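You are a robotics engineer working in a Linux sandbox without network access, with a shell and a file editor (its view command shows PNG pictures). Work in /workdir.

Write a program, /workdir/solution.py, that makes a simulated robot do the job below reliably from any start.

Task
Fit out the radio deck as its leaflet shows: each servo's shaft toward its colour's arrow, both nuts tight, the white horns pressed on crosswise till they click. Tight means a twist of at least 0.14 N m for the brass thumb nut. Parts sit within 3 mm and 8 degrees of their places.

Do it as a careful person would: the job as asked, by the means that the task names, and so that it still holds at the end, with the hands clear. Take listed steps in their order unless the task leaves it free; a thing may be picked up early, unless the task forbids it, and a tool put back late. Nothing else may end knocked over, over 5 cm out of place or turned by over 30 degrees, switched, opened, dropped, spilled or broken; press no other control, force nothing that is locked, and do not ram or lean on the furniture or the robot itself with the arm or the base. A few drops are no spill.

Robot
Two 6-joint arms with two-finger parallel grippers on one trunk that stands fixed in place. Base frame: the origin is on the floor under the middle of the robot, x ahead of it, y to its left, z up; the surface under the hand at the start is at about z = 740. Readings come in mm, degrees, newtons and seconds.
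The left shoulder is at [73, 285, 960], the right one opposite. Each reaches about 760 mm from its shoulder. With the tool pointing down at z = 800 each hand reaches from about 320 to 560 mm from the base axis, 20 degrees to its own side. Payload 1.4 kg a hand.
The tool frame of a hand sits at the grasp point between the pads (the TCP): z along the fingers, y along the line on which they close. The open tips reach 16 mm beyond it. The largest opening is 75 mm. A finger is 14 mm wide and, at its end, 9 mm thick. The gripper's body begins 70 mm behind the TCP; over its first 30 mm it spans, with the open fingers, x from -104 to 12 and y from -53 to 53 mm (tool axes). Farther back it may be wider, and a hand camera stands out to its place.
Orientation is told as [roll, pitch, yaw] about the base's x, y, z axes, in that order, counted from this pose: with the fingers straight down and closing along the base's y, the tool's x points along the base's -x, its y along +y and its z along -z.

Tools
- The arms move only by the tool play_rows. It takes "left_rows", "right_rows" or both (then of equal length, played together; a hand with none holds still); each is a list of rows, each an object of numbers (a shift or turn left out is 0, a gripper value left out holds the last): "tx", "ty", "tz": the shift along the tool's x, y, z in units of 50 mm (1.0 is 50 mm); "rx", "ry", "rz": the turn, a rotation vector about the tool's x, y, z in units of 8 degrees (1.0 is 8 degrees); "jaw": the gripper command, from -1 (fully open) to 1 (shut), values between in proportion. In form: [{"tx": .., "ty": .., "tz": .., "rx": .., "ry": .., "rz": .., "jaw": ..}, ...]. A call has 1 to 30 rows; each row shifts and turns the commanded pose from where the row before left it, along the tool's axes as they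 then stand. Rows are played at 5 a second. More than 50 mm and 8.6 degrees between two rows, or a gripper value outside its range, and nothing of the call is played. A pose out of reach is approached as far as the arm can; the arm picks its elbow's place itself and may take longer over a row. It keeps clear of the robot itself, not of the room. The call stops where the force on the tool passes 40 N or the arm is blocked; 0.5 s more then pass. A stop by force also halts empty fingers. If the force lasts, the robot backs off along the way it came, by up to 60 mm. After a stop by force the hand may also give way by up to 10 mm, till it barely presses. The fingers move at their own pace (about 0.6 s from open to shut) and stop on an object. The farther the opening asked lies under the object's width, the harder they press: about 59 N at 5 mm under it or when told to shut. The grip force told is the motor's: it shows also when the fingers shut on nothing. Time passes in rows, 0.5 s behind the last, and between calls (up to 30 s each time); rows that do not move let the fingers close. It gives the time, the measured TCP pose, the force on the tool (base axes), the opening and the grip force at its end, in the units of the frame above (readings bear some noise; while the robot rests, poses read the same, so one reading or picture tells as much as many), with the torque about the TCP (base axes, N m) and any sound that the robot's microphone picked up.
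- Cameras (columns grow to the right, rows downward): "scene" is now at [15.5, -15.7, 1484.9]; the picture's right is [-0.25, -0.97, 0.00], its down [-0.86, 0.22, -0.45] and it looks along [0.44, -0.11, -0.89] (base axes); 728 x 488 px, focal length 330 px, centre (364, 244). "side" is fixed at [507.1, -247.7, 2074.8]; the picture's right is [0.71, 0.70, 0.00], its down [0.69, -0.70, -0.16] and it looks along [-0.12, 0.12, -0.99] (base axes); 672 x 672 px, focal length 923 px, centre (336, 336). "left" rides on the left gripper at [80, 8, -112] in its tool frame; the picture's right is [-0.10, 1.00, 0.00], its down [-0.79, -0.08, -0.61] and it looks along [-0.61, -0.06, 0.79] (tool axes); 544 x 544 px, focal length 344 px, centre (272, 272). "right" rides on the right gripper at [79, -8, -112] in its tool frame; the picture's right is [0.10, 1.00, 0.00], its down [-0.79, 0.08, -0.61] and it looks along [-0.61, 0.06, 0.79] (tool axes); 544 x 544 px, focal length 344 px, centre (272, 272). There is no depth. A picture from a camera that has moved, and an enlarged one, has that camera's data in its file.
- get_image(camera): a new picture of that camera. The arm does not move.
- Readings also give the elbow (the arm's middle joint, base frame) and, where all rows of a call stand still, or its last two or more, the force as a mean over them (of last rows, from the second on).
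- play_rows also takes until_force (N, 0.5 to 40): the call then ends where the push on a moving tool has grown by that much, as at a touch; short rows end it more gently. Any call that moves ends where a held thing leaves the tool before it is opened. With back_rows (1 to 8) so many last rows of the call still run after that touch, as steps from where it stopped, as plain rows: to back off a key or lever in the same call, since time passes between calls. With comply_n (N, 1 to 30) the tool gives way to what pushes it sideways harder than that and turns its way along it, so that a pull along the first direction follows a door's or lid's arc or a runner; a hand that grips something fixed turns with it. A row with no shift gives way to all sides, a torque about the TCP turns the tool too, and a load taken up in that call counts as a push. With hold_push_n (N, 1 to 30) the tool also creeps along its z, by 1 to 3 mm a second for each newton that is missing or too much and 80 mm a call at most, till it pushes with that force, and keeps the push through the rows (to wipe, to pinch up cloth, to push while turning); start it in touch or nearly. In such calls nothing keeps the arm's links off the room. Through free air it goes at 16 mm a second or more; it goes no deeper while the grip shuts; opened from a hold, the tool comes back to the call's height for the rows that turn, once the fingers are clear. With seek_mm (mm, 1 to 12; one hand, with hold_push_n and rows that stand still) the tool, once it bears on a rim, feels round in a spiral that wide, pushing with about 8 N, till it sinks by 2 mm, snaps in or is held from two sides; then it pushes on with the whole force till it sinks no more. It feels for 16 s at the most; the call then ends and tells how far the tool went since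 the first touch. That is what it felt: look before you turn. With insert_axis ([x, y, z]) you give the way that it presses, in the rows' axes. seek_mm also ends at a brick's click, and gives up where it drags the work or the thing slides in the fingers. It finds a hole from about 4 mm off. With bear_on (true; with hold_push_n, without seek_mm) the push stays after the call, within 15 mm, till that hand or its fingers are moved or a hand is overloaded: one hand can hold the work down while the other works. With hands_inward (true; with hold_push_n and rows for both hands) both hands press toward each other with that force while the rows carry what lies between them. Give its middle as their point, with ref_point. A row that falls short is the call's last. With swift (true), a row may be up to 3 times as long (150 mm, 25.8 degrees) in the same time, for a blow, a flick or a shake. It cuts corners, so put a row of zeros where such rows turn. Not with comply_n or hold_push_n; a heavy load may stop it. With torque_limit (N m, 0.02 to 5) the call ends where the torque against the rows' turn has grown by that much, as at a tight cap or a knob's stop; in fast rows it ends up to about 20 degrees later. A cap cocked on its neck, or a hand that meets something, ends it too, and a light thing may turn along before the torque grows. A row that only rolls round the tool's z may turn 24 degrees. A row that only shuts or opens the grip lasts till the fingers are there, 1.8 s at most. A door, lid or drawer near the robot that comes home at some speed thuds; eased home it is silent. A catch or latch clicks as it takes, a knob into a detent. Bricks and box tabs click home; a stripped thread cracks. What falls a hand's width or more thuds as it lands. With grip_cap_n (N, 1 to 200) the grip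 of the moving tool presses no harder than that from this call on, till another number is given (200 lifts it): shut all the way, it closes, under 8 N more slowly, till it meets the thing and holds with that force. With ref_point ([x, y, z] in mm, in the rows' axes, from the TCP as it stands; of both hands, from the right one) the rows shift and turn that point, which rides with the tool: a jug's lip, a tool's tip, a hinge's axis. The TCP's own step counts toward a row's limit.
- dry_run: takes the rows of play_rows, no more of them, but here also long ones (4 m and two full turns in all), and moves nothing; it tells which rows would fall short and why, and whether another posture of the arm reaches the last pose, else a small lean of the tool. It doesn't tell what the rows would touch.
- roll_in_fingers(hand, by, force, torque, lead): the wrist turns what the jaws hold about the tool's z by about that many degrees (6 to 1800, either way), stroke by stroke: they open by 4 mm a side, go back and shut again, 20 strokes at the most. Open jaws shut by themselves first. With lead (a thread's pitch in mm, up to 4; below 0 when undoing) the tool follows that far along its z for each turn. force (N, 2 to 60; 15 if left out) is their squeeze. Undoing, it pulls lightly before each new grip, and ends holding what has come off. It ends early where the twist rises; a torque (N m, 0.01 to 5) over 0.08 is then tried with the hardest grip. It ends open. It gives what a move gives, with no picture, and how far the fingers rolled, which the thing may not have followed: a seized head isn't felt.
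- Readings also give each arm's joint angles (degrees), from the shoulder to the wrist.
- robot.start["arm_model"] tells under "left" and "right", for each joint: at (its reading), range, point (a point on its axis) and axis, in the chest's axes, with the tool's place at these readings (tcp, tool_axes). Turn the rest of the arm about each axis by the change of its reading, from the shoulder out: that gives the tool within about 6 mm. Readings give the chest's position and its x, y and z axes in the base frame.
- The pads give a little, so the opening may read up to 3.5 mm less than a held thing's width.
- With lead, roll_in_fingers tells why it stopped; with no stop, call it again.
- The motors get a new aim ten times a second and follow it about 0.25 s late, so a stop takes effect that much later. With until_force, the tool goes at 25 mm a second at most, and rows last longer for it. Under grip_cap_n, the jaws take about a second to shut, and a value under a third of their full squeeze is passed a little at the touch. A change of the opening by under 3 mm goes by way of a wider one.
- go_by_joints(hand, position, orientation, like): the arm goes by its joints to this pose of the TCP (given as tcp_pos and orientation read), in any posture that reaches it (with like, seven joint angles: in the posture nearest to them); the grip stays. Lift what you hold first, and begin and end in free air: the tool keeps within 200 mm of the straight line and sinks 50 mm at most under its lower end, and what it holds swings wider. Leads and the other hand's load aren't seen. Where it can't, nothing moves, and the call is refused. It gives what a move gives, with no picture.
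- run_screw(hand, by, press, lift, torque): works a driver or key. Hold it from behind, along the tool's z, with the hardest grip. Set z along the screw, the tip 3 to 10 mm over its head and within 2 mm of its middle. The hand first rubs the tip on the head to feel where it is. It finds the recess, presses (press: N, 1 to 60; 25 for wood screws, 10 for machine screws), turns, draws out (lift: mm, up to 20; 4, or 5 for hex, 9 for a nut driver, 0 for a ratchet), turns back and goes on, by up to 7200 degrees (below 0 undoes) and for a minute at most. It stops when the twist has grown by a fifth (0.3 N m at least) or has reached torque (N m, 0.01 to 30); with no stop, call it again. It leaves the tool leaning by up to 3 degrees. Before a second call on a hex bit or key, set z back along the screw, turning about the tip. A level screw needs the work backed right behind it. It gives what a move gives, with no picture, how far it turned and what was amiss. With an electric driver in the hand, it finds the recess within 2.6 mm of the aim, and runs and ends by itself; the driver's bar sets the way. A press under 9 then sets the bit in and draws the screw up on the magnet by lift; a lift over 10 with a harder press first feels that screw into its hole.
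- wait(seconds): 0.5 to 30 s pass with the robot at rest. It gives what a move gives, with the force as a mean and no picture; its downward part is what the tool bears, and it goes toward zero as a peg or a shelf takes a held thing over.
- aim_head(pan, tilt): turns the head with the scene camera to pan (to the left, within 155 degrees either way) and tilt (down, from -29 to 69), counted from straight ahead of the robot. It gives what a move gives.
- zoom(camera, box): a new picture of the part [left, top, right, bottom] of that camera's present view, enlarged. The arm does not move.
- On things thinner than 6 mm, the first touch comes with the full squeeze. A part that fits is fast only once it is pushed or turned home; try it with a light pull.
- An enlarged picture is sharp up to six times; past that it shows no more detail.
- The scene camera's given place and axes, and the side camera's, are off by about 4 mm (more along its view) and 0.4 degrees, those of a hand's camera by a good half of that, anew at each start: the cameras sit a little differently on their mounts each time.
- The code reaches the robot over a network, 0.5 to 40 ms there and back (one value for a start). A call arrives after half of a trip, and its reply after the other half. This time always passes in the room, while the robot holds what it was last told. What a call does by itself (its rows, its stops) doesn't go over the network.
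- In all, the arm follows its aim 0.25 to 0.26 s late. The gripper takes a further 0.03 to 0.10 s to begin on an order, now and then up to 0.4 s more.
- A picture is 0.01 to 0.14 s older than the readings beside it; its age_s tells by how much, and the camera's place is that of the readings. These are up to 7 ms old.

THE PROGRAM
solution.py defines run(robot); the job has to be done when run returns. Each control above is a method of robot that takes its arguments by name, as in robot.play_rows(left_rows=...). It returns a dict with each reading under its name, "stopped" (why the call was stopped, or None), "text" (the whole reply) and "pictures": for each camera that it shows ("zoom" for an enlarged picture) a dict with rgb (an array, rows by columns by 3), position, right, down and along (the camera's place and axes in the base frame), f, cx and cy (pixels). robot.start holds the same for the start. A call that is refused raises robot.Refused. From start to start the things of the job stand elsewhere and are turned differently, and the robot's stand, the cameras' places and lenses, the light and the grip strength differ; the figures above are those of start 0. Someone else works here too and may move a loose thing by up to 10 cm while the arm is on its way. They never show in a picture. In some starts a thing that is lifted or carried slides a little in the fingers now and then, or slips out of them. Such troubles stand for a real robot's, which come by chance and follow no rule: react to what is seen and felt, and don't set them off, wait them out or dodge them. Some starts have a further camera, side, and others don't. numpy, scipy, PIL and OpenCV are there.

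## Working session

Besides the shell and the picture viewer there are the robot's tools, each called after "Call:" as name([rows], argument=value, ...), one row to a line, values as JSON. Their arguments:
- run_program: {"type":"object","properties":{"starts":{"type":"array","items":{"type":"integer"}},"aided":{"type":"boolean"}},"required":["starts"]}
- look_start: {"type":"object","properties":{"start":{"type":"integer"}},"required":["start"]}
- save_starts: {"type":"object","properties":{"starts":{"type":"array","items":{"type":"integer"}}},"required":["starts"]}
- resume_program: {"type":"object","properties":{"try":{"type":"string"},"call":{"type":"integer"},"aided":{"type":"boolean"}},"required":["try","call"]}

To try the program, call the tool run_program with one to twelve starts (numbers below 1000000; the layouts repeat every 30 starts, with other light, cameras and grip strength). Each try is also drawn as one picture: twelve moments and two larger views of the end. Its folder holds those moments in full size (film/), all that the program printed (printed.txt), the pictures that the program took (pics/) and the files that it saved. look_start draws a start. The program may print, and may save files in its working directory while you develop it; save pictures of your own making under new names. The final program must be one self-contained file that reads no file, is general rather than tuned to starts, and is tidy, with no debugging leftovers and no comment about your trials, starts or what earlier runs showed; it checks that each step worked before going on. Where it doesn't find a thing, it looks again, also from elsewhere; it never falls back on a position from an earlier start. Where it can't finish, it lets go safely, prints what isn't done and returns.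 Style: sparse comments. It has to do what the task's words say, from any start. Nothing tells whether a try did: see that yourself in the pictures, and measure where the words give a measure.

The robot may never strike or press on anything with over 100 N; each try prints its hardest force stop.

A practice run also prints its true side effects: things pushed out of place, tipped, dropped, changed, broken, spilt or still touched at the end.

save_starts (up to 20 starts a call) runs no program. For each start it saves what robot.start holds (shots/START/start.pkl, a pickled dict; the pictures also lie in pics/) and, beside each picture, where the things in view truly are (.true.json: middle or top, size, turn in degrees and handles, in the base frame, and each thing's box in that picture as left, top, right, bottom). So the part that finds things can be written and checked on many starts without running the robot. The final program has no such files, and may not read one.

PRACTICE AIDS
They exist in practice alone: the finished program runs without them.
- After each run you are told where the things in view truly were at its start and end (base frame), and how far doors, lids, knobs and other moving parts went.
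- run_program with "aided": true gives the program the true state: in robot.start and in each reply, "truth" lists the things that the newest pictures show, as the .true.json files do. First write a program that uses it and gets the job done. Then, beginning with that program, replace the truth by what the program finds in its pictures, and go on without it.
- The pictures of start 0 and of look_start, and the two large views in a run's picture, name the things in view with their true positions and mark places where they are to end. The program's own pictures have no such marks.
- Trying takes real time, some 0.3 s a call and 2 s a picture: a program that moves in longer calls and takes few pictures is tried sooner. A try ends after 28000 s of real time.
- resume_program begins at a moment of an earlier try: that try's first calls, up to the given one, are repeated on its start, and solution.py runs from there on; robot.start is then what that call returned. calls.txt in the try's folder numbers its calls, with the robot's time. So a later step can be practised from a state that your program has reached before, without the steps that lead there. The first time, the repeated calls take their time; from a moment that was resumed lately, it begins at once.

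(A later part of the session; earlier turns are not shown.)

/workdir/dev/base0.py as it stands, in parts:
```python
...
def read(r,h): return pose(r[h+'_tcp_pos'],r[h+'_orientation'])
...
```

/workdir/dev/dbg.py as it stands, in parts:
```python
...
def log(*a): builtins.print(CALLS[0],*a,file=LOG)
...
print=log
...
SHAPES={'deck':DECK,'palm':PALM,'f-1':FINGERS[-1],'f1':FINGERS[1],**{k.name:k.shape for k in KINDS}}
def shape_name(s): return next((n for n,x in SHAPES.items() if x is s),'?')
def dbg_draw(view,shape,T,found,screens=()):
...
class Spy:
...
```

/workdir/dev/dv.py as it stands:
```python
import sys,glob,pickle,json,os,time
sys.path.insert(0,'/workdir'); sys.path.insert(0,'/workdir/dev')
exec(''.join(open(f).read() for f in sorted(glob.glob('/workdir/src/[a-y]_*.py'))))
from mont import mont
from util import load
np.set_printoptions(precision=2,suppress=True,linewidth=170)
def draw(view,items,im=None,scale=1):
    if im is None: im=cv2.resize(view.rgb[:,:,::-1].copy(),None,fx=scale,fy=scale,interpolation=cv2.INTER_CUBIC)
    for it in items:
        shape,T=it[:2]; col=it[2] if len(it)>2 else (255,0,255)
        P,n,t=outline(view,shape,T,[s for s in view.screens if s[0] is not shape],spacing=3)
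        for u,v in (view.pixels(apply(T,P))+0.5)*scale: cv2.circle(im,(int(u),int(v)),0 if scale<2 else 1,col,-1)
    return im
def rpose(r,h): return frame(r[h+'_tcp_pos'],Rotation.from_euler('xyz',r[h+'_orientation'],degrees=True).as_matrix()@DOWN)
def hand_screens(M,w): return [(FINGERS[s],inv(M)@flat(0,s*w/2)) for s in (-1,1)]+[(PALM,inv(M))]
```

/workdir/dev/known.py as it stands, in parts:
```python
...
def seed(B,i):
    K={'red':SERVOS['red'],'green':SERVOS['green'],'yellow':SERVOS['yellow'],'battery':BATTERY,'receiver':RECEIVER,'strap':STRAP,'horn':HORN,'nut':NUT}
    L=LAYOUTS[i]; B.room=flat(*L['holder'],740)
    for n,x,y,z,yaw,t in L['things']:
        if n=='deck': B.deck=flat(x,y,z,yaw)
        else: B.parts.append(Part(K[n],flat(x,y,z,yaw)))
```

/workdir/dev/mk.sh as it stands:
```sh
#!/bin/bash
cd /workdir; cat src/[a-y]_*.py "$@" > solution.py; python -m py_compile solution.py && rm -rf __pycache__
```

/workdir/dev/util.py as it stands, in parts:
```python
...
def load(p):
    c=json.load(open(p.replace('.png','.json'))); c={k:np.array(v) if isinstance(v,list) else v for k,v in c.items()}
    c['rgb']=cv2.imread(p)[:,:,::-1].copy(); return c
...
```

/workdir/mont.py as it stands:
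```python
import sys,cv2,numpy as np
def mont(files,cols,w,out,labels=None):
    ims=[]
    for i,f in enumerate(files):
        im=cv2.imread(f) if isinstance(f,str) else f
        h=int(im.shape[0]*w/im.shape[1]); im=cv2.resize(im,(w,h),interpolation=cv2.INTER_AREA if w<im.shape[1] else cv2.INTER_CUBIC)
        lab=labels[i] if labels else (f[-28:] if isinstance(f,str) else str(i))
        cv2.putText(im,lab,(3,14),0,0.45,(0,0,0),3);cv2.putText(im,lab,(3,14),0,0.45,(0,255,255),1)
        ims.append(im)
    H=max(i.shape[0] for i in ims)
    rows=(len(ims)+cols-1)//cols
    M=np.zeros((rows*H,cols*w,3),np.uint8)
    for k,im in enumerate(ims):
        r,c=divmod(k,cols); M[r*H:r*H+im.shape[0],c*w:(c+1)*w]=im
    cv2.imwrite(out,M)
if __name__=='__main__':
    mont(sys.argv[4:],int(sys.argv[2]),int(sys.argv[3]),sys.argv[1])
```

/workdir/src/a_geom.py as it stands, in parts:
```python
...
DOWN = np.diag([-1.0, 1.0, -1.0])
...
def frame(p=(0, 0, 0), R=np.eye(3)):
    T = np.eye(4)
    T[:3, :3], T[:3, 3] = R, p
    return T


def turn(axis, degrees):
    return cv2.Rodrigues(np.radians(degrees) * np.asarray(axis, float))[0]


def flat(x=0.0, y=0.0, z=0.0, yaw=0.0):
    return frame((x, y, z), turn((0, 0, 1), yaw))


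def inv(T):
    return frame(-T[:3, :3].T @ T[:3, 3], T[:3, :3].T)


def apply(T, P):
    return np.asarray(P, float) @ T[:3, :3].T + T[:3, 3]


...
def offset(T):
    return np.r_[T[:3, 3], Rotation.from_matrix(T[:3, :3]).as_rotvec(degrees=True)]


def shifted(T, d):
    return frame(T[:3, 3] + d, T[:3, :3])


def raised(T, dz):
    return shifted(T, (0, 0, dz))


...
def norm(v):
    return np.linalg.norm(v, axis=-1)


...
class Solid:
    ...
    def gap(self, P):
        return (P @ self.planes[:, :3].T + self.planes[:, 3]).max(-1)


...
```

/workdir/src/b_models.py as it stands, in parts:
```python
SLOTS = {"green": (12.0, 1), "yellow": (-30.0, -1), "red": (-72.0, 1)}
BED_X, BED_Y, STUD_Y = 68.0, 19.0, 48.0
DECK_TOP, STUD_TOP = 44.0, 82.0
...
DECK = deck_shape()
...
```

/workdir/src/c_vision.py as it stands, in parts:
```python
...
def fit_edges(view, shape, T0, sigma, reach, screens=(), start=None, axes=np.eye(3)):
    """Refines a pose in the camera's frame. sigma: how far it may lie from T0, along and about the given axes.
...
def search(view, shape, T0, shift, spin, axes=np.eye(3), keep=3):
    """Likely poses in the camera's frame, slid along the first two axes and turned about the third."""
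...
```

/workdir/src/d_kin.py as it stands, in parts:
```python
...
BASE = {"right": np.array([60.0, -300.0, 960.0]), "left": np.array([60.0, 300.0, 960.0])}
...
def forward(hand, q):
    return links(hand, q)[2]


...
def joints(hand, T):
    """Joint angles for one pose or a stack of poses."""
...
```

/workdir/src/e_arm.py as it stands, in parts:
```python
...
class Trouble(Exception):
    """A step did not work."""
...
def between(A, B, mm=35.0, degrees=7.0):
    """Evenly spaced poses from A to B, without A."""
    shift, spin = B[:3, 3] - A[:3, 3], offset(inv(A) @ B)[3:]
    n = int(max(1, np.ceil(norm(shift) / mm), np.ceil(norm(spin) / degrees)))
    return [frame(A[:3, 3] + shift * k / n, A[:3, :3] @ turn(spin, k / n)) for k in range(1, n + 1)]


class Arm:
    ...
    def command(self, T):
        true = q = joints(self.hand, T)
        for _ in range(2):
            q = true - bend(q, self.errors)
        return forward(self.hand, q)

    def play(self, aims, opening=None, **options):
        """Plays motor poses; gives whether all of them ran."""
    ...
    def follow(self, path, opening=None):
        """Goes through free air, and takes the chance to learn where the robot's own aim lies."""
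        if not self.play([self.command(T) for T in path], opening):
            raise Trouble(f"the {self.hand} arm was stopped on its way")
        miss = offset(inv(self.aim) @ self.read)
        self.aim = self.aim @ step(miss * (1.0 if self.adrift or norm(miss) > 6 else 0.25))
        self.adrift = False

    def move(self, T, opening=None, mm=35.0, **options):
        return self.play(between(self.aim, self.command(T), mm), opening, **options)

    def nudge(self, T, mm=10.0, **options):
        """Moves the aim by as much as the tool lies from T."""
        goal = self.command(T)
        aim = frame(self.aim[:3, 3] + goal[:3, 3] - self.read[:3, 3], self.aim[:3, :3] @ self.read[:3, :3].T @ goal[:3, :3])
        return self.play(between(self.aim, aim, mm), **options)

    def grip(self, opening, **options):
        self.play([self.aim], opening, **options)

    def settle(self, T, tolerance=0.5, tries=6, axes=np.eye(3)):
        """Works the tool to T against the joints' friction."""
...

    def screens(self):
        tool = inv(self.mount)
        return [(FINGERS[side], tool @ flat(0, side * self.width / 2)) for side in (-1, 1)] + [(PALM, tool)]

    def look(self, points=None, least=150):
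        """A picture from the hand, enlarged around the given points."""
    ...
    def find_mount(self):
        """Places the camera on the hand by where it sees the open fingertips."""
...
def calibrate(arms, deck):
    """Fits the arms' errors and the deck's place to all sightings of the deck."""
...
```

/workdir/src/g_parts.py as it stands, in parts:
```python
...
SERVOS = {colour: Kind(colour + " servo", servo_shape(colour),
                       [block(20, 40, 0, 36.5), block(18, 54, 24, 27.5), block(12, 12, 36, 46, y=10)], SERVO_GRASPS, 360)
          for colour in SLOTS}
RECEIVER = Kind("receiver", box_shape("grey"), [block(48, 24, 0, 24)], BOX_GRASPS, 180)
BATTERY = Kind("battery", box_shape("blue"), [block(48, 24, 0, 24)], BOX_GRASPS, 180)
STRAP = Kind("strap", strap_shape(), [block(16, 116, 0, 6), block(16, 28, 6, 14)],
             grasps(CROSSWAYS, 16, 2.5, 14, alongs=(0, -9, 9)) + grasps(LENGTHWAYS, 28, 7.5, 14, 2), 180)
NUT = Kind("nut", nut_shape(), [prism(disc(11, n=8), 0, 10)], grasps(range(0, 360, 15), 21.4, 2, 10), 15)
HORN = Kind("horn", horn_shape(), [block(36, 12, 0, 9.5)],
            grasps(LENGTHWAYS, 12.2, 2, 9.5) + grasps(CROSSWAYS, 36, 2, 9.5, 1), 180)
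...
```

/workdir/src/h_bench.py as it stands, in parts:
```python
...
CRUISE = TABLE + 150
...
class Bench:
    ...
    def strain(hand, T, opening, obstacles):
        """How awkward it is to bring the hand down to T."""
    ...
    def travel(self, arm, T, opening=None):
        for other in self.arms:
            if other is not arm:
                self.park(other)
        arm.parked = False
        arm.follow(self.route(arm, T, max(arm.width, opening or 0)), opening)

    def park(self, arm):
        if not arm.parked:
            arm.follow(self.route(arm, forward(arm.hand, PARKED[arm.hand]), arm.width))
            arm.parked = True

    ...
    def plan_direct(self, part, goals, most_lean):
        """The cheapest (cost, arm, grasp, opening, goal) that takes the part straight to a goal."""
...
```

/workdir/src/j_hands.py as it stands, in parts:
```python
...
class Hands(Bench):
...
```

View /workdir/tmp/m.png

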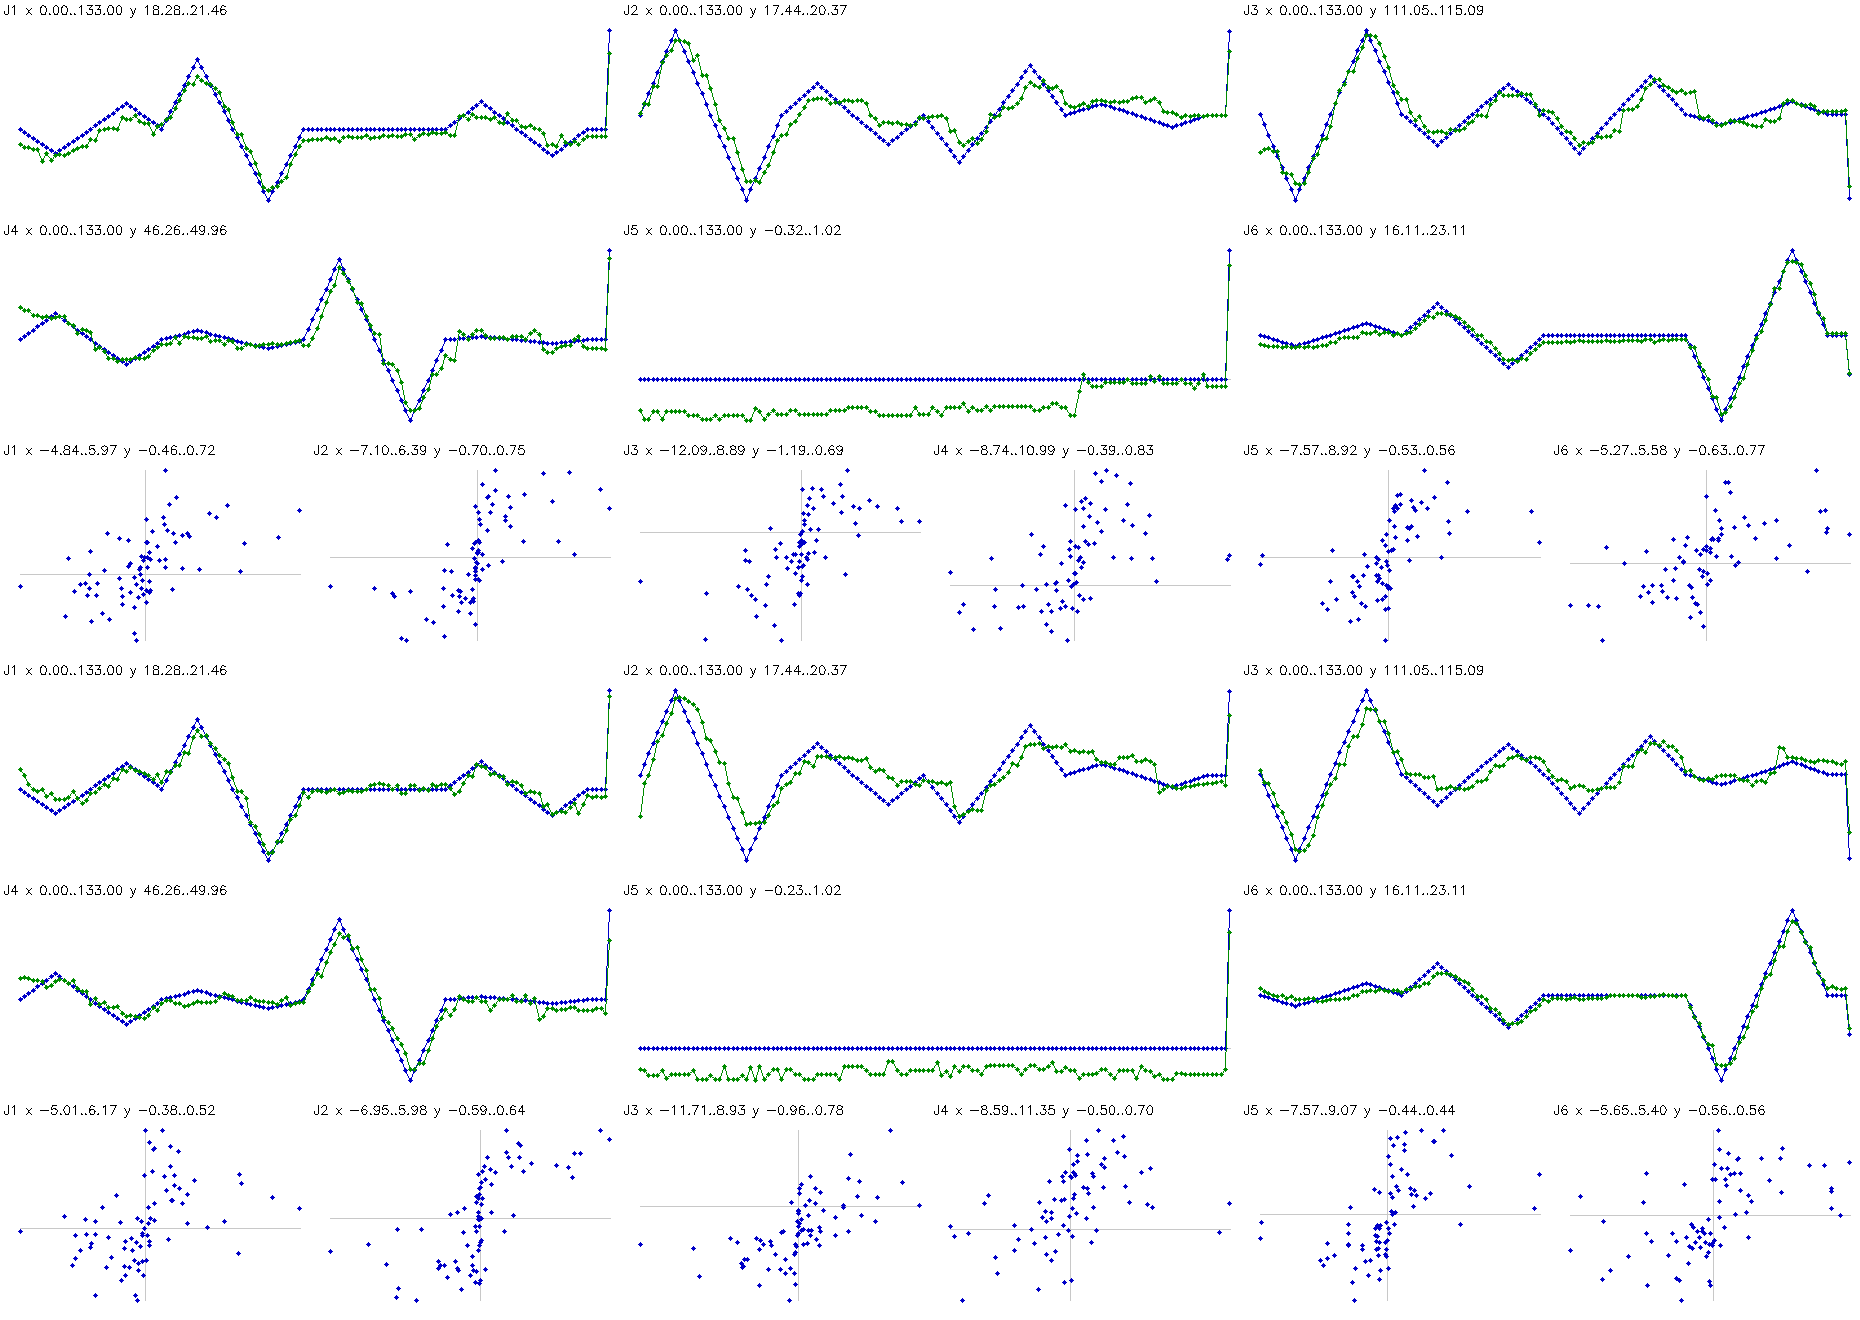

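```bash
cd /workdir; python mont.py tmp/m.png 3 544 runs/015_start9/dbg/078.jpg runs/015_start39/dbg/121.jpg runs/015_start39/dbg/058.jpg
```

```text
(no output)
```

View /workdir/tmp/m.png

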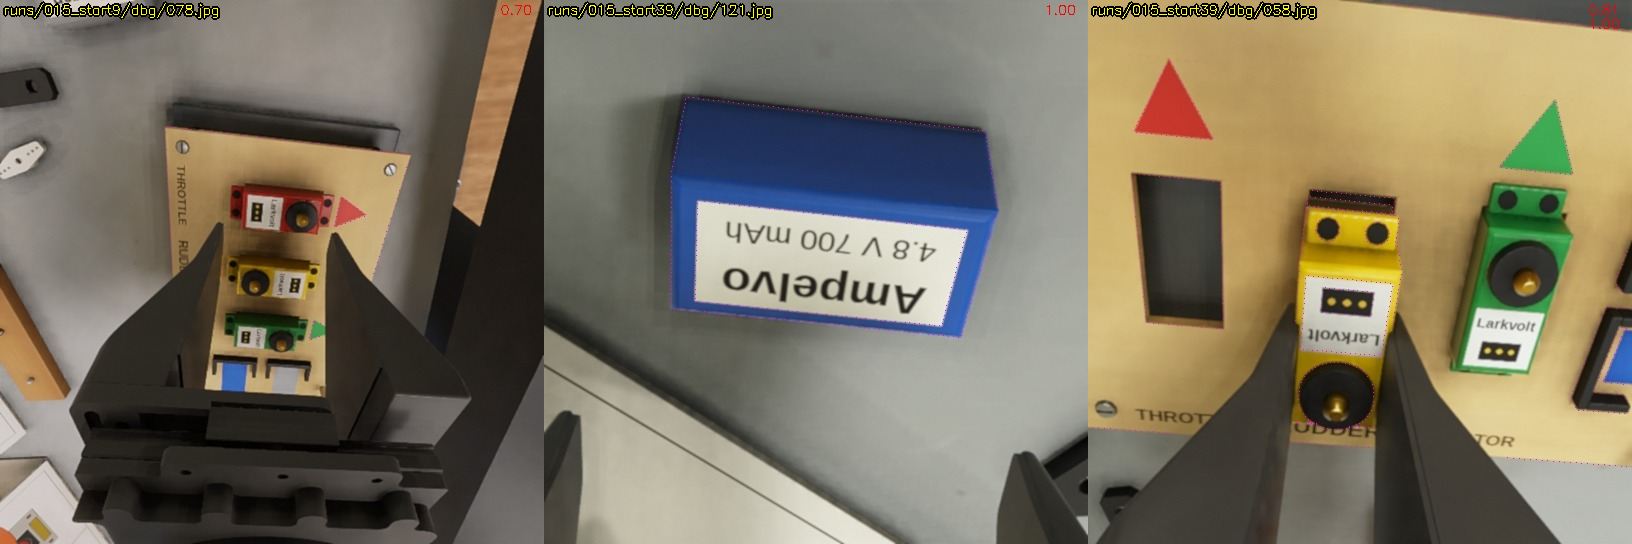

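```bash
cd /workdir; cat > dev/e9.py <<'EOF'
def stepto(arm,T,g,kick,ff):
    goal=joints(arm.hand,T); e=goal-arm.q; aim=joints(arm.hand,arm.aim); lag=aim-arm.q
    new=aim+g*(e-ff)+ff
    if kick:
        s=np.sign(e)*(np.abs(e)>0.08); want=arm.q+g*(e-ff)+ff+s*kick*np.array([0.6,1.2,1.2,0.8,0.8,0.8])
        new=np.where((s!=0)&(s*(want-new)>0),want,new)
    arm.play([forward(arm.hand,new)])
def run(robot):
    B=Hands(robot); arm=B.arms[0]; B.park(B.arms[1]); rng=np.random.default_rng(0); out=[]
    for trial in range(9):
        T=frame((rng.uniform(280,440),rng.uniform(-230,-60),880),turn((0,0,1),rng.uniform(-40,60))@DOWN)
        for g,kick in ((0.6,0),(0.9,0),(0.6,0.2),(0.9,0.2),(0.6,0.35),(0.35,0.3)):
            arm.follow(between(arm.pose,shifted(T,(*rng.normal(0,15,2),35)))+[T]); E=[offset(inv(T)@arm.read)]
            for k in range(3): stepto(arm,T,g,kick,0); E.append(offset(inv(T)@arm.read))
            for k in range(1,7):
                U=raised(T,-1.5*k); stepto(arm,U,g,kick,joints('right',U)-joints('right',raised(U,1.5))); E.append(offset(inv(U)@arm.read))
            out.append((g,kick,np.array(E)))
    pickle.dump(out,open('log.pkl','wb'))
EOF
dev/mk.sh dev/dbg.py dev/e9.py
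```

```text
(no output)
```

Call:
run_program(starts=[2,32])

```text
start 2: the program ran to its end; ended at 426 s after 541 calls; force stops 0; side effects: none; picture: runs/016_start2/film.png
truly, at the start (base frame, mm): plywood deck middle [325.0, -170.0, 781.0], turned -90.0 degrees; red servo middle [347.0, 59.0, 763.0], turned 114.0 degrees; yellow servo middle [338.0, 126.0, 763.0], turned -152.0 degrees; green servo middle [480.0, -37.0, 763.0], turned 160.0 degrees; blue radio battery middle [515.0, -293.0, 752.0], turned 71.0 degrees; grey receiver middle [323.0, -331.0, 752.0], turned -20.0 degrees; black clamp strap middle [426.0, -360.0, 747.0], turned 169.0 degrees; white servo horn middle [535.0, 92.0, 745.0], turned 16.0 degrees; white servo horn middle [454.0, -200.0, 745.0], turned 43.0 degrees; white servo horn middle [390.0, -20.0, 745.0], turned 162.0 degrees; brass thumb nut middle [246.0, -346.0, 745.0], turned -125.0 degrees; brass thumb nut middle [446.0, -140.0, 745.0], turned -19.0 degrees; red nose cone middle [350.0, 240.0, 871.0], turned -90.0 degrees; broken black propeller middle [350.0, 250.0, 843.0], turned -90.0 degrees; horn holder middle [540.0, -100.0, 748.0], turned -90.0 degrees; orange propeller middle [515.0, 230.0, 771.0], turned -90.0 degrees
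truly, at the end (base frame, mm): plywood deck middle [325.0, -170.0, 781.0], turned -90.0 degrees; red servo middle [347.0, 59.0, 763.0], turned 114.0 degrees; yellow servo middle [338.0, 126.0, 763.0], turned -152.0 degrees; green servo middle [480.0, -37.0, 763.0], turned 160.0 degrees; blue radio battery middle [515.0, -293.0, 752.0], turned 71.0 degrees; black clamp strap middle [426.0, -360.0, 747.0], turned 169.0 degrees; white servo horn middle [535.0, 92.0, 745.0], turned 16.0 degrees; white servo horn middle [454.0, -200.0, 745.0], turned 43.0 degrees; white servo horn middle [390.0, -20.0, 745.0], turned 162.0 degrees; brass thumb nut middle [246.0, -346.0, 745.0], turned -125.0 degrees; brass thumb nut middle [446.0, -140.0, 745.0], turned -19.0 degrees; horn holder middle [540.0, -100.0, 748.0], turned -90.0 degrees; radio deck leaflet middle [676.0, -169.0, 873.0], turned -89.0 degrees; red nose cone middle [350.0, 240.0, 871.0], turned -90.0 degrees; broken black propeller middle [350.0, 250.0, 843.0], turned -90.0 degrees; orange propeller middle [515.0, 230.0, 771.0], turned -90.0 degrees

start 32: the program ran to its end; ended at 427 s after 541 calls; force stops 0; side effects: none; picture: runs/016_start32/film.png
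truly, at the start (base frame, mm): plywood deck middle [325.0, -170.0, 781.0], turned -90.0 degrees; red servo middle [347.0, 59.0, 763.0], turned 114.0 degrees; yellow servo middle [338.0, 126.0, 763.0], turned -152.0 degrees; green servo middle [480.0, -37.0, 763.0], turned 160.0 degrees; blue radio battery middle [515.0, -293.0, 752.0], turned 71.0 degrees; grey receiver middle [323.0, -331.0, 752.0], turned -20.0 degrees; black clamp strap middle [426.0, -360.0, 747.0], turned 169.0 degrees; white servo horn middle [535.0, 92.0, 745.0], turned 16.0 degrees; white servo horn middle [454.0, -200.0, 745.0], turned 43.0 degrees; white servo horn middle [390.0, -20.0, 745.0], turned 162.0 degrees; brass thumb nut middle [246.0, -346.0, 745.0], turned -125.0 degrees; brass thumb nut middle [446.0, -140.0, 745.0], turned -19.0 degrees; red nose cone middle [350.0, 240.0, 871.0], turned -90.0 degrees; broken black propeller middle [350.0, 250.0, 843.0], turned -90.0 degrees; horn holder middle [540.0, -100.0, 748.0], turned -90.0 degrees; orange propeller middle [515.0, 230.0, 771.0], turned -90.0 degrees
truly, at the end (base frame, mm): plywood deck middle [325.0, -170.0, 781.0], turned -90.0 degrees; red servo middle [347.0, 59.0, 763.0], turned 114.0 degrees; yellow servo middle [338.0, 126.0, 763.0], turned -152.0 degrees; green servo middle [480.0, -37.0, 763.0], turned 160.0 degrees; blue radio battery middle [515.0, -293.0, 752.0], turned 71.0 degrees; grey receiver middle [323.0, -331.0, 752.0], turned -20.0 degrees; black clamp strap middle [426.0, -360.0, 747.0], turned 169.0 degrees; white servo horn middle [535.0, 92.0, 745.0], turned 16.0 degrees; white servo horn middle [454.0, -200.0, 745.0], turned 43.0 degrees; white servo horn middle [390.0, -20.0, 745.0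], turned 162.0 degrees; brass thumb nut middle [246.0, -346.0, 745.0], turned -125.0 degrees; brass thumb nut middle [446.0, -140.0, 745.0], turned -19.0 degrees; horn holder middle [540.0, -100.0, 748.0], turned -90.0 degrees; radio deck leaflet middle [676.0, -169.0, 873.0], turned -89.0 degrees; red nose cone middle [350.0, 240.0, 871.0], turned -90.0 degrees; broken black propeller middle [350.0, 250.0, 843.0], turned -90.0 degrees
```

```bash
cd /workdir/dev; cat > t18.py <<'EOF'
from dv import *
O=sum([pickle.load(open(f'/workdir/runs/016_start{s}/log.pkl','rb')) for s in (2,32)],[])
for key in dict.fromkeys((g,k) for g,k,E in O):
    E=np.array([E for g,k,E in O if (g,k)==key])
    print(key,'xy',np.sqrt((E[:,:,:2]**2).sum(-1).mean(0)),'max %.1f'%norm(E[:,4:,:2]).max(),'z',np.sqrt((E[:,:,2]**2).mean(0)).round(1))
EOF
python t18.py
```

```text
(0.6, 0) xy [6.93 3.69 1.95 1.09 1.23 1.01 0.86 0.81 0.97 0.98] max 2.6 z [12.   2.5  2.   1.   1.4  1.5  1.5  1.3  1.1  1.2]
(0.9, 0) xy [2.87 1.53 1.52 1.06 1.   1.11 0.91 0.79 0.88 1.26] max 2.2 z [2.9 2.  1.2 1.3 1.2 1.4 0.9 1.  1.  1.3]
(0.6, 0.2) xy [3.04 1.75 1.48 1.37 1.33 1.45 1.47 2.21 1.29 1.58] max 7.4 z [2.6 2.2 1.6 1.3 1.2 1.4 1.3 1.8 1.6 1.4]
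(0.9, 0.2) xy [3.36 1.59 1.31 1.7  1.2  1.32 1.08 1.08 1.19 1.5 ] max 4.4 z [3.4 1.5 1.3 1.2 1.2 1.6 1.5 1.5 1.8 1.3]
(0.6, 0.35) xy [5.77 2.47 1.55 1.7  2.18 1.72 1.57 1.79 2.54 2.02] max 8.7 z [7.6 2.7 1.5 1.3 1.8 1.4 1.1 2.  2.7 2.5]
(0.35, 0.3) xy [3.99 2.3  1.6  1.36 1.8  1.85 1.75 1.53 1.36 1.41] max 4.2 z [2.9 2.  1.8 1.6 1.2 1.4 1.1 1.1 1.  1.6]
```

```bash
cd /workdir
python - <<'EOF'
p='src/e_arm.py'; s=open(p).read()
s=s.replace('''    def screens(self):
        tool''','''    def creep(self, T, down=1.5, lead=4.5):
        """A small step down that keeps the tool in line with T; lead bounds how hard it pushes."""
        goal, here = self.command(raised(T, self.pose[2, 3] - down - T[2, 3])), self.read[:3, 3]
        p = self.aim[:3, 3] + np.r_[0.6 * (goal[:2, 3] - here[:2]), -down]
        R = self.aim[:3, :3] @ turn(offset(inv(self.read) @ goal)[3:], 0.5)
        R = self.read[:3, :3] @ turn(np.clip(offset(frame(R=self.read[:3, :3].T @ R))[3:], -1.5, 1.5), 1)
        self.play([frame(np.clip(p, here - (5, 5, lead), here + 5), R)])

    def screens(self):
        tool''')
open(p,'w').write(s)
EOF
cat > src/j_hands.py <<'EOF'


# ---------------------------------------------------------------- taking and bringing

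def sight(view, shape, guess, sigma, reach, screens=(), axes=np.eye(3), spin=None):
    """Finds a shape within reach (mm) of a pose in the room, and with spin (degrees) also turned that far."""
    T0 = inv(view.pose) @ guess
    if spin is None:
        fits = [fit_edges(view, shape, T0, sigma, reach, screens, axes=axes)]
    else:
        fits = [fit_edges(view, shape, T, sigma, 1.5, screens, axes=axes) for T in search(view, shape, T0, reach, spin, axes)]
    T, found, H = max(fits, key=lambda fit: fit[1])
    return view.pose @ T, found, H


def facing(P, yaw, lean, distance):
    """A pose of the hand whose camera sees P, that far ahead of the fingers."""
    R = turn((0, 0, 1), yaw) @ turn((0, 1, 0), -lean) @ DOWN
    return frame(P - R @ (50 - 0.27 * distance, 0, distance), R)


def around(T, points, margin):
    return np.vstack([apply(T, points) + (x, y, 0) for x in (-margin, margin) for y in (-margin, margin)])


class Hands(Bench):
    def screens(self, view, *without):
        """What may hide other things in this picture."""
        camera = inv(view.pose)
        return [(part.kind.shape, camera @ part.pose) for part in self.parts
                if part not in without and norm(part.pose[:3, 3] - view.pose[:3, 3]) < 330]

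    def see_deck(self, arm, view, reach=6.0):
        bodies = [(part.kind.bulk[0], inv(part.pose) @ self.deck) for part in self.parts if part.fitted]
        shape = [solid for solid in DECK if not (solid.mark and any(body.gap(apply(T, solid.middle)) < 2 for body, T in bodies))]
        sigma = np.array([1, 1, 0.7, 0.25, 0.25, 0.3]) * reach
        D, found, H = sight(view, shape, self.deck, sigma, reach, self.screens(view))
        if found < 0.7:
            D, found, H = sight(view, shape, self.deck, sigma, 3 * reach, self.screens(view), spin=reach / 2)
        if found < 0.6:
            raise Trouble("the deck is not where it was")
        arm.sightings.append((arm.q, inv(view.pose) @ D, H))
        return D

    def learn(self, arm):
        """Looks at the deck from several sides, to learn how far the arm lies from its readings."""
        if len(arm.sightings) >= 3:
            return
        middle, obstacles = apply(self.deck, (0, 0, DECK_TOP)), self.obstacles()
        bearing = np.degrees(np.arctan2(*(middle - BASE[arm.hand])[1::-1]))
        for twist, lean in ((0, 10), (55, 0), (20, 30), (-55, 0), (-20, -12)):
            views = [facing(middle, bearing + twist * share, lean + more, distance) for distance in (150, 220, 300)
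                     for more in (0, 15, 30) for share in (1, 0.4)]
            T = next((T for T in views if T[2, 3] > CRUISE - 20 and self.strain(arm.hand, T, 75, obstacles) < 1), None)
            if T is None:
                continue
            self.travel(arm, T, 75)
            if not arm.sightings:
                arm.find_mount()
            self.see_deck(arm, arm.look(), 16 if len(arm.sightings) < 2 else 8)
            self.deck = calibrate(self.arms, self.deck)

    def see_part(self, arm, part, reach):
        """Gives how far the part lay from where it was thought to be."""
        kind = part.kind
        view = arm.look(around(part.pose, kind.corners, reach))
        pose, found, _ = sight(view, kind.shape, part.pose, (3, 3, 1.5, 0.5, 0.5, 5), reach, self.screens(view, part),
                               spin=min(reach, kind.period / 2))
        if found < 0.6:
            raise Trouble(f"the {kind.name} is not where it was")
        moved, part.pose = norm(pose[:2, 3] - part.pose[:2, 3]), pose
        return moved

    def see_held(self, arm, view, first=False):
        """Between the pads a part can only slide and swing in their plane."""
        part, axes = arm.part, arm.held[:3, :3].T[:, [2, 0, 1]]
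        loose, tight = (2, 2, 0.6, 1.2, 0.7, 2), (0.7, 0.7, 0.1, 0.3, 0.1, 1.0)
        pose, found, _ = sight(view, part.kind.shape, arm.pose @ arm.held, loose if first else tight, 3, axes=axes)
        if found < 0.75:
            other, better, _ = sight(view, part.kind.shape, arm.pose @ arm.held, loose, 10, axes=axes, spin=15)
            if better > found + 0.05:
                pose, found = other, better
        if found < 0.55:
            raise Trouble(f"the {part.kind.name} is not in the fingers as it was")
        arm.held, part.pose = inv(arm.pose) @ pose, pose

    def take(self, arm, part, grasp, opening):
        self.learn(arm)
        rise = part.kind.height + 8
        self.travel(arm, raised(part.pose @ grasp.entry, rise + 12), opening)
        self.see_part(arm, part, 14)
        arm.move(raised(part.pose @ grasp.entry, rise), mm=6)
        if self.see_part(arm, part, 6) > 3:
            raise Trouble(f"the {part.kind.name} has moved")
        T = part.pose @ grasp.entry
        arm.nudge(raised(T, 6), 6)
        while arm.pose[2, 3] > T[2, 3] + 0.8 and arm.read[2, 3] - arm.aim[2, 3] < 4:
            arm.creep(T, min(2.5, arm.pose[2, 3] - T[2, 3]))
        print('  at', offset(inv(T) @ arm.pose))
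        arm.grip(0)
        if not -4 < arm.width - grasp.width < 2:
            raise Trouble(f"the fingers did not close on the {part.kind.name}")
        arm.part, arm.held, arm.grasp = part, inv(grasp.tool), grasp
        arm.follow(between(arm.pose, raised(T, 25), 9))
        self.see_held(arm, arm.look(around(arm.pose @ arm.held, part.kind.corners, 4)), first=True)
        print('  held', arm.width, offset(grasp.tool @ arm.held))

    def let_go(self, arm, rise=40, play=6):
        part = arm.part
        part.pose = arm.pose @ arm.held
        arm.grip(arm.grasp.width + play)
        arm.part = None
        arm.follow(between(arm.pose, raised(arm.pose, rise), 12))

    def align(self, arm, goal):
        """Brings the held part to a goal given in the deck's frame; gives the deck's pose as seen from there."""
        for attempt in range(4):
            arm.part.pose = arm.pose @ arm.held
            view = arm.look(around(self.deck @ goal, [(0, 0, -5), (0, 0, 25)], 45))
            self.see_held(arm, view)
            D = self.see_deck(arm, view, 4.0)
            miss = offset(inv(D @ goal) @ arm.part.pose)
            print('  miss', miss)
            if norm(miss[:2]) < 1.6 and norm(miss[3:]) < 1.5 or attempt == 3:
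                return D
            T = D @ goal @ inv(arm.held)
            arm.nudge(T)
            arm.settle(T, 0.8, 2)

    def enter(self, arm, T, rim, deep):
        """Lowers the tool toward T till it is that deep under the rim; circles a little where it lands on it."""
        stuck = 0
        for _ in range(30):
            height = arm.pose[2, 3] - T[2, 3]
            print('    enter', offset(inv(T @ arm.held) @ arm.pose @ arm.held), arm.force, arm.aim[:3, 3] - arm.read[:3, 3])
            if height < rim - deep:
                return True
            radius = min(0.25 * stuck, 2.5)
            arm.creep(shifted(T, (radius * np.cos(stuck), radius * np.sin(stuck), 0)), 2.5 if height > rim + 4 else 1.5)
            stuck += height < rim + 1.5 and height - (arm.pose[2, 3] - T[2, 3]) < 0.3
        return False
EOF
cat > dev/e7.py <<'EOF'
def fetch(B,kind,g,ml=25):
    goals=[B.deck@g@flat(yaw=a) for a in range(0,360,kind.period)]
    for attempt in range(3):
        d,part=min([(B.plan_direct(p,goals,ml),p) for p in B.parts if p.kind is kind and not p.fitted],key=lambda a:a[0][0])
        cost,arm,grasp,opening,goal=d; log('====',kind.name,cost,grasp.width,grasp.lean); g=inv(B.deck)@goal
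        try: B.take(arm,part,grasp,opening); return arm,part,g
        except Trouble as e:
            log('TROUBLE',e); arm.part=None; arm.follow(between(arm.pose,raised(arm.pose,60)),70)
            v=arm.look(); part.pose=sight(v,kind.shape,part.pose,(3,3,1,.5,.5,5),70,spin=30)[0]
def run(robot):
    global VERBOSE
    B=Hands(Spy(robot)); seed(B,9)
    J=[(SERVOS[c],flat(x,0,18.7,0 if s>0 else 180),25.3) for c,(x,s) in SLOTS.items()]+[(RECEIVER,flat(BED_X,BED_Y,DECK_TOP),6),(BATTERY,flat(BED_X,-BED_Y,DECK_TOP),6),(STRAP,flat(BED_X,0,DECK_TOP+24),14)]
    rel=lambda: offset(inv(D@g)@arm.pose@arm.held)
    def start(kind,G,depth,deep,ml=25):
        arm,part,g=fetch(B,kind,G,ml)
        B.travel(arm,raised(B.deck@g@inv(arm.held),depth+5))
        D=B.align(arm,raised(g,depth+4))
        log('entered',B.enter(arm,D@g@inv(arm.held),depth,deep))
        return arm,part,g,D
    for kind,g,depth in J:
        arm,part,g,D=start(kind,g,depth,3.5)
        arm.play(between(arm.aim,raised(arm.read,-3-rel()[2]),3)); log('rel',rel(),arm.force)
        B.let_go(arm); part.fitted=True
        v=arm.look(); D=B.see_deck(arm,v); part.pose=sight(v,part.kind.shape,D@g,(2,2,3,2,2,2),4)[0]; log('final',offset(inv(D@g)@part.pose))
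    arm,part,g,D=start(NUT,flat(BED_X,STUD_Y,DECK_TOP+30),8,2.2,0)
    VERBOSE=True
    z=3.5
    def at(a,z): return D@g@flat(z=z,yaw=a)@inv(arm.held)
    a0=0
    for i in range(10):
        for a1,a2 in ((a0,15),(15,-75)) if i else ((0,-75),):
            arm.play([arm.command(at(a,z)) for a in np.linspace(a1,a2,int(abs(a2-a1)/7)+2)[1:]],torque_limit=0.25); log('rel',rel())
            if arm.stopped: break
        a2=rel()[5]
        arm.grip(30); a0=90
        arm.play([arm.command(at(a,z)) for a in np.linspace(a2,a0,26)[1:]])
        v=arm.look(apply(D@g,NUT.corners)); P=sight(v,NUT.shape,D@g@flat(z=z+1),(1,1,3,1,1,1),3)[0]; e=offset(inv(D@g)@P); log('nut',e,'rel',rel())
        z=max(z-0.4,0)
        arm.grip(0,grip_cap_n=20)
    arm.grip(30,grip_cap_n=200); B.let_go(arm); part.fitted=True
    VERBOSE=False
    arm,part,g,D=start(NUT,flat(BED_X,-STUD_Y,DECK_TOP+30),8,2.2,0)
    VERBOSE=True
    for i in range(3):
        r=B.robot.roll_in_fingers(hand='right',by=900,force=15,torque=0.2,lead=1.0); arm.take(r); log('rel',rel()); arm.look(apply(D@g,NUT.corners))
    arm.aim=arm.read; arm.adrift=True; B.let_go(arm); part.fitted=True
    for c,(x,s) in SLOTS.items():
        VERBOSE=False
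        arm,part,g,D=start(HORN,flat(x,10*s,18.7+39.1),7,2.5)
        VERBOSE=True
        for k in range(5):
            arm.play(between(arm.aim,raised(arm.aim,-3),1.5)); log('rel',rel())
            if 'click' in arm.text: break
        B.let_go(arm); part.fitted=True
        v=arm.look(apply(D@g,HORN.corners)); part.pose=sight(v,part.kind.shape,D@g,(2,2,3,2,2,5),4)[0]; log('final',offset(inv(D@g)@part.pose))
EOF
python - <<'EOF'
p='/workdir/dev/dbg.py'; s=open(p).read()
s=s.replace("next((n for n,x in SHAPES.items() if x is s),'?')","next((n for n,x in SHAPES.items() if x[0] is s[0]),'?')")
open(p,'w').write(s)
EOF
dev/mk.sh dev/dbg.py dev/known.py dev/e7.py
```

```text
(no output)
```

Call:
run_program(starts=[9,39])

```text
start 9: the program ran to its end; ended at 716 s after 393 calls; force stops 0; side effects: none; picture: runs/017_start9/film.png
truly, at the start (base frame, mm): plywood deck middle [278.0, -178.0, 781.0], turned 80.0 degrees; red servo middle [417.0, -194.0, 763.0], turned -99.0 degrees; yellow servo middle [410.0, -103.0, 763.0], turned 7.0 degrees; green servo middle [406.0, -43.0, 763.0], turned 105.0 degrees; blue radio battery middle [496.0, -390.0, 752.0], turned -53.0 degrees; grey receiver middle [347.0, -350.0, 752.0], turned 5.0 degrees; black clamp strap middle [445.0, -310.0, 747.0], turned -87.0 degrees; white servo horn middle [419.0, -275.0, 745.0], turned 25.0 degrees; white servo horn middle [412.0, -374.0, 745.0], turned -20.0 degrees; white servo horn middle [497.0, -234.0, 757.0], turned 11.0 degrees; brass thumb nut middle [410.0, -421.0, 745.0], turned -117.0 degrees; brass thumb nut middle [281.0, -402.0, 745.0], turned -43.0 degrees; red nose cone middle [300.0, 190.0, 871.0], turned -90.0 degrees; broken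 black propeller middle [300.0, 200.0, 843.0], turned -90.0 degrees; horn holder middle [490.0, -150.0, 748.0], turned -90.0 degrees; orange propeller middle [465.0, 180.0, 771.0], turned -90.0 degrees
truly, at the end (base frame, mm): plywood deck middle [278.0, -178.0, 781.0], turned 80.0 degrees; red servo middle [265.0, -249.0, 781.0], turned 80.0 degrees; yellow servo middle [273.0, -208.0, 781.0], turned -100.0 degrees; green servo middle [280.0, -167.0, 781.0], turned 80.0 degrees; blue radio battery middle [309.0, -114.0, 796.0], turned -100.0 degrees; grey receiver middle [271.0, -108.0, 796.0], turned -100.0 degrees; black clamp strap middle [290.0, -111.0, 815.0], turned -100.0 degrees; white servo horn middle [270.0, -165.0, 804.0], turned -99.0 degrees; white servo horn middle [283.0, -210.0, 804.0], turned -99.0 degrees; white servo horn middle [256.0, -247.0, 804.0], turned -99.0 degrees; brass thumb nut middle [236.0, -135.0, 789.0], turned -3.0 degrees; brass thumb nut middle [337.0, -120.0, 823.0], turned -3.0 degrees; horn holder middle [490.0, -150.0, 748.0], turned -90.0 degrees; red nose cone middle [300.0, 190.0, 871.0], turned -90.0 degrees; broken black propeller middle [300.0, 200.0, 843.0], turned -90.0 degrees; radio deck leaflet middle [634.0, -220.0, 873.0], turned -90.0 degrees

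start 39: the program ran to its end; ended at 658 s after 415 calls; force stops 0; side effects: none; picture: runs/017_start39/film.png
truly, at the start (base frame, mm): plywood deck middle [278.0, -178.0, 781.0], turned 80.0 degrees; red servo middle [417.0, -194.0, 763.0], turned -99.0 degrees; yellow servo middle [410.0, -103.0, 763.0], turned 7.0 degrees; green servo middle [406.0, -42.0, 763.0], turned 105.0 degrees; blue radio battery middle [496.0, -390.0, 752.0], turned -53.0 degrees; grey receiver middle [347.0, -350.0, 752.0], turned 5.0 degrees; black clamp strap middle [445.0, -310.0, 747.0], turned -87.0 degrees; white servo horn middle [420.0, -275.0, 745.0], turned 25.0 degrees; white servo horn middle [412.0, -374.0, 745.0], turned -20.0 degrees; white servo horn middle [497.0, -234.0, 757.0], turned 11.0 degrees; brass thumb nut middle [410.0, -421.0, 745.0], turned -117.0 degrees; brass thumb nut middle [281.0, -402.0, 745.0], turned -43.0 degrees; red nose cone middle [300.0, 190.0, 871.0], turned -90.0 degrees; broken black propeller middle [300.0, 200.0, 843.0], turned -90.0 degrees; orange propeller middle [465.0, 180.0, 771.0], turned -90.0 degrees; propeller holder middle [465.0, 180.0, 759.0], turned -90.0 degrees
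truly, at the end (base frame, mm): plywood deck middle [278.0, -178.0, 781.0], turned 80.0 degrees; red servo middle [265.0, -250.0, 781.0], turned 80.0 degrees; yellow servo middle [272.0, -208.0, 781.0], turned -100.0 degrees; green servo middle [280.0, -166.0, 781.0], turned 80.0 degrees; blue radio battery middle [309.0, -114.0, 796.0], turned -100.0 degrees; grey receiver middle [271.0, -107.0, 796.0], turned -100.0 degrees; black clamp strap middle [289.0, -111.0, 815.0], turned -100.0 degrees; white servo horn middle [270.0, -164.0, 804.0], turned -100.0 degrees; white servo horn middle [282.0, -210.0, 804.0], turned -100.0 degrees; white servo horn middle [255.0, -248.0, 804.0], turned -99.0 degrees; brass thumb nut middle [243.0, -103.0, 820.0], turned -169.0 degrees; brass thumb nut middle [337.0, -120.0, 823.0], turned 144.0 degrees; horn holder middle [490.0, -150.0, 748.0], turned -90.0 degrees; red nose cone middle [300.0, 190.0, 871.0], turned -90.0 degrees; broken black propeller middle [300.0, 200.0, 843.0], turned -90.0 degrees; radio deck leaflet middle [634.0, -220.0, 873.0], turned -90.0 degrees
```

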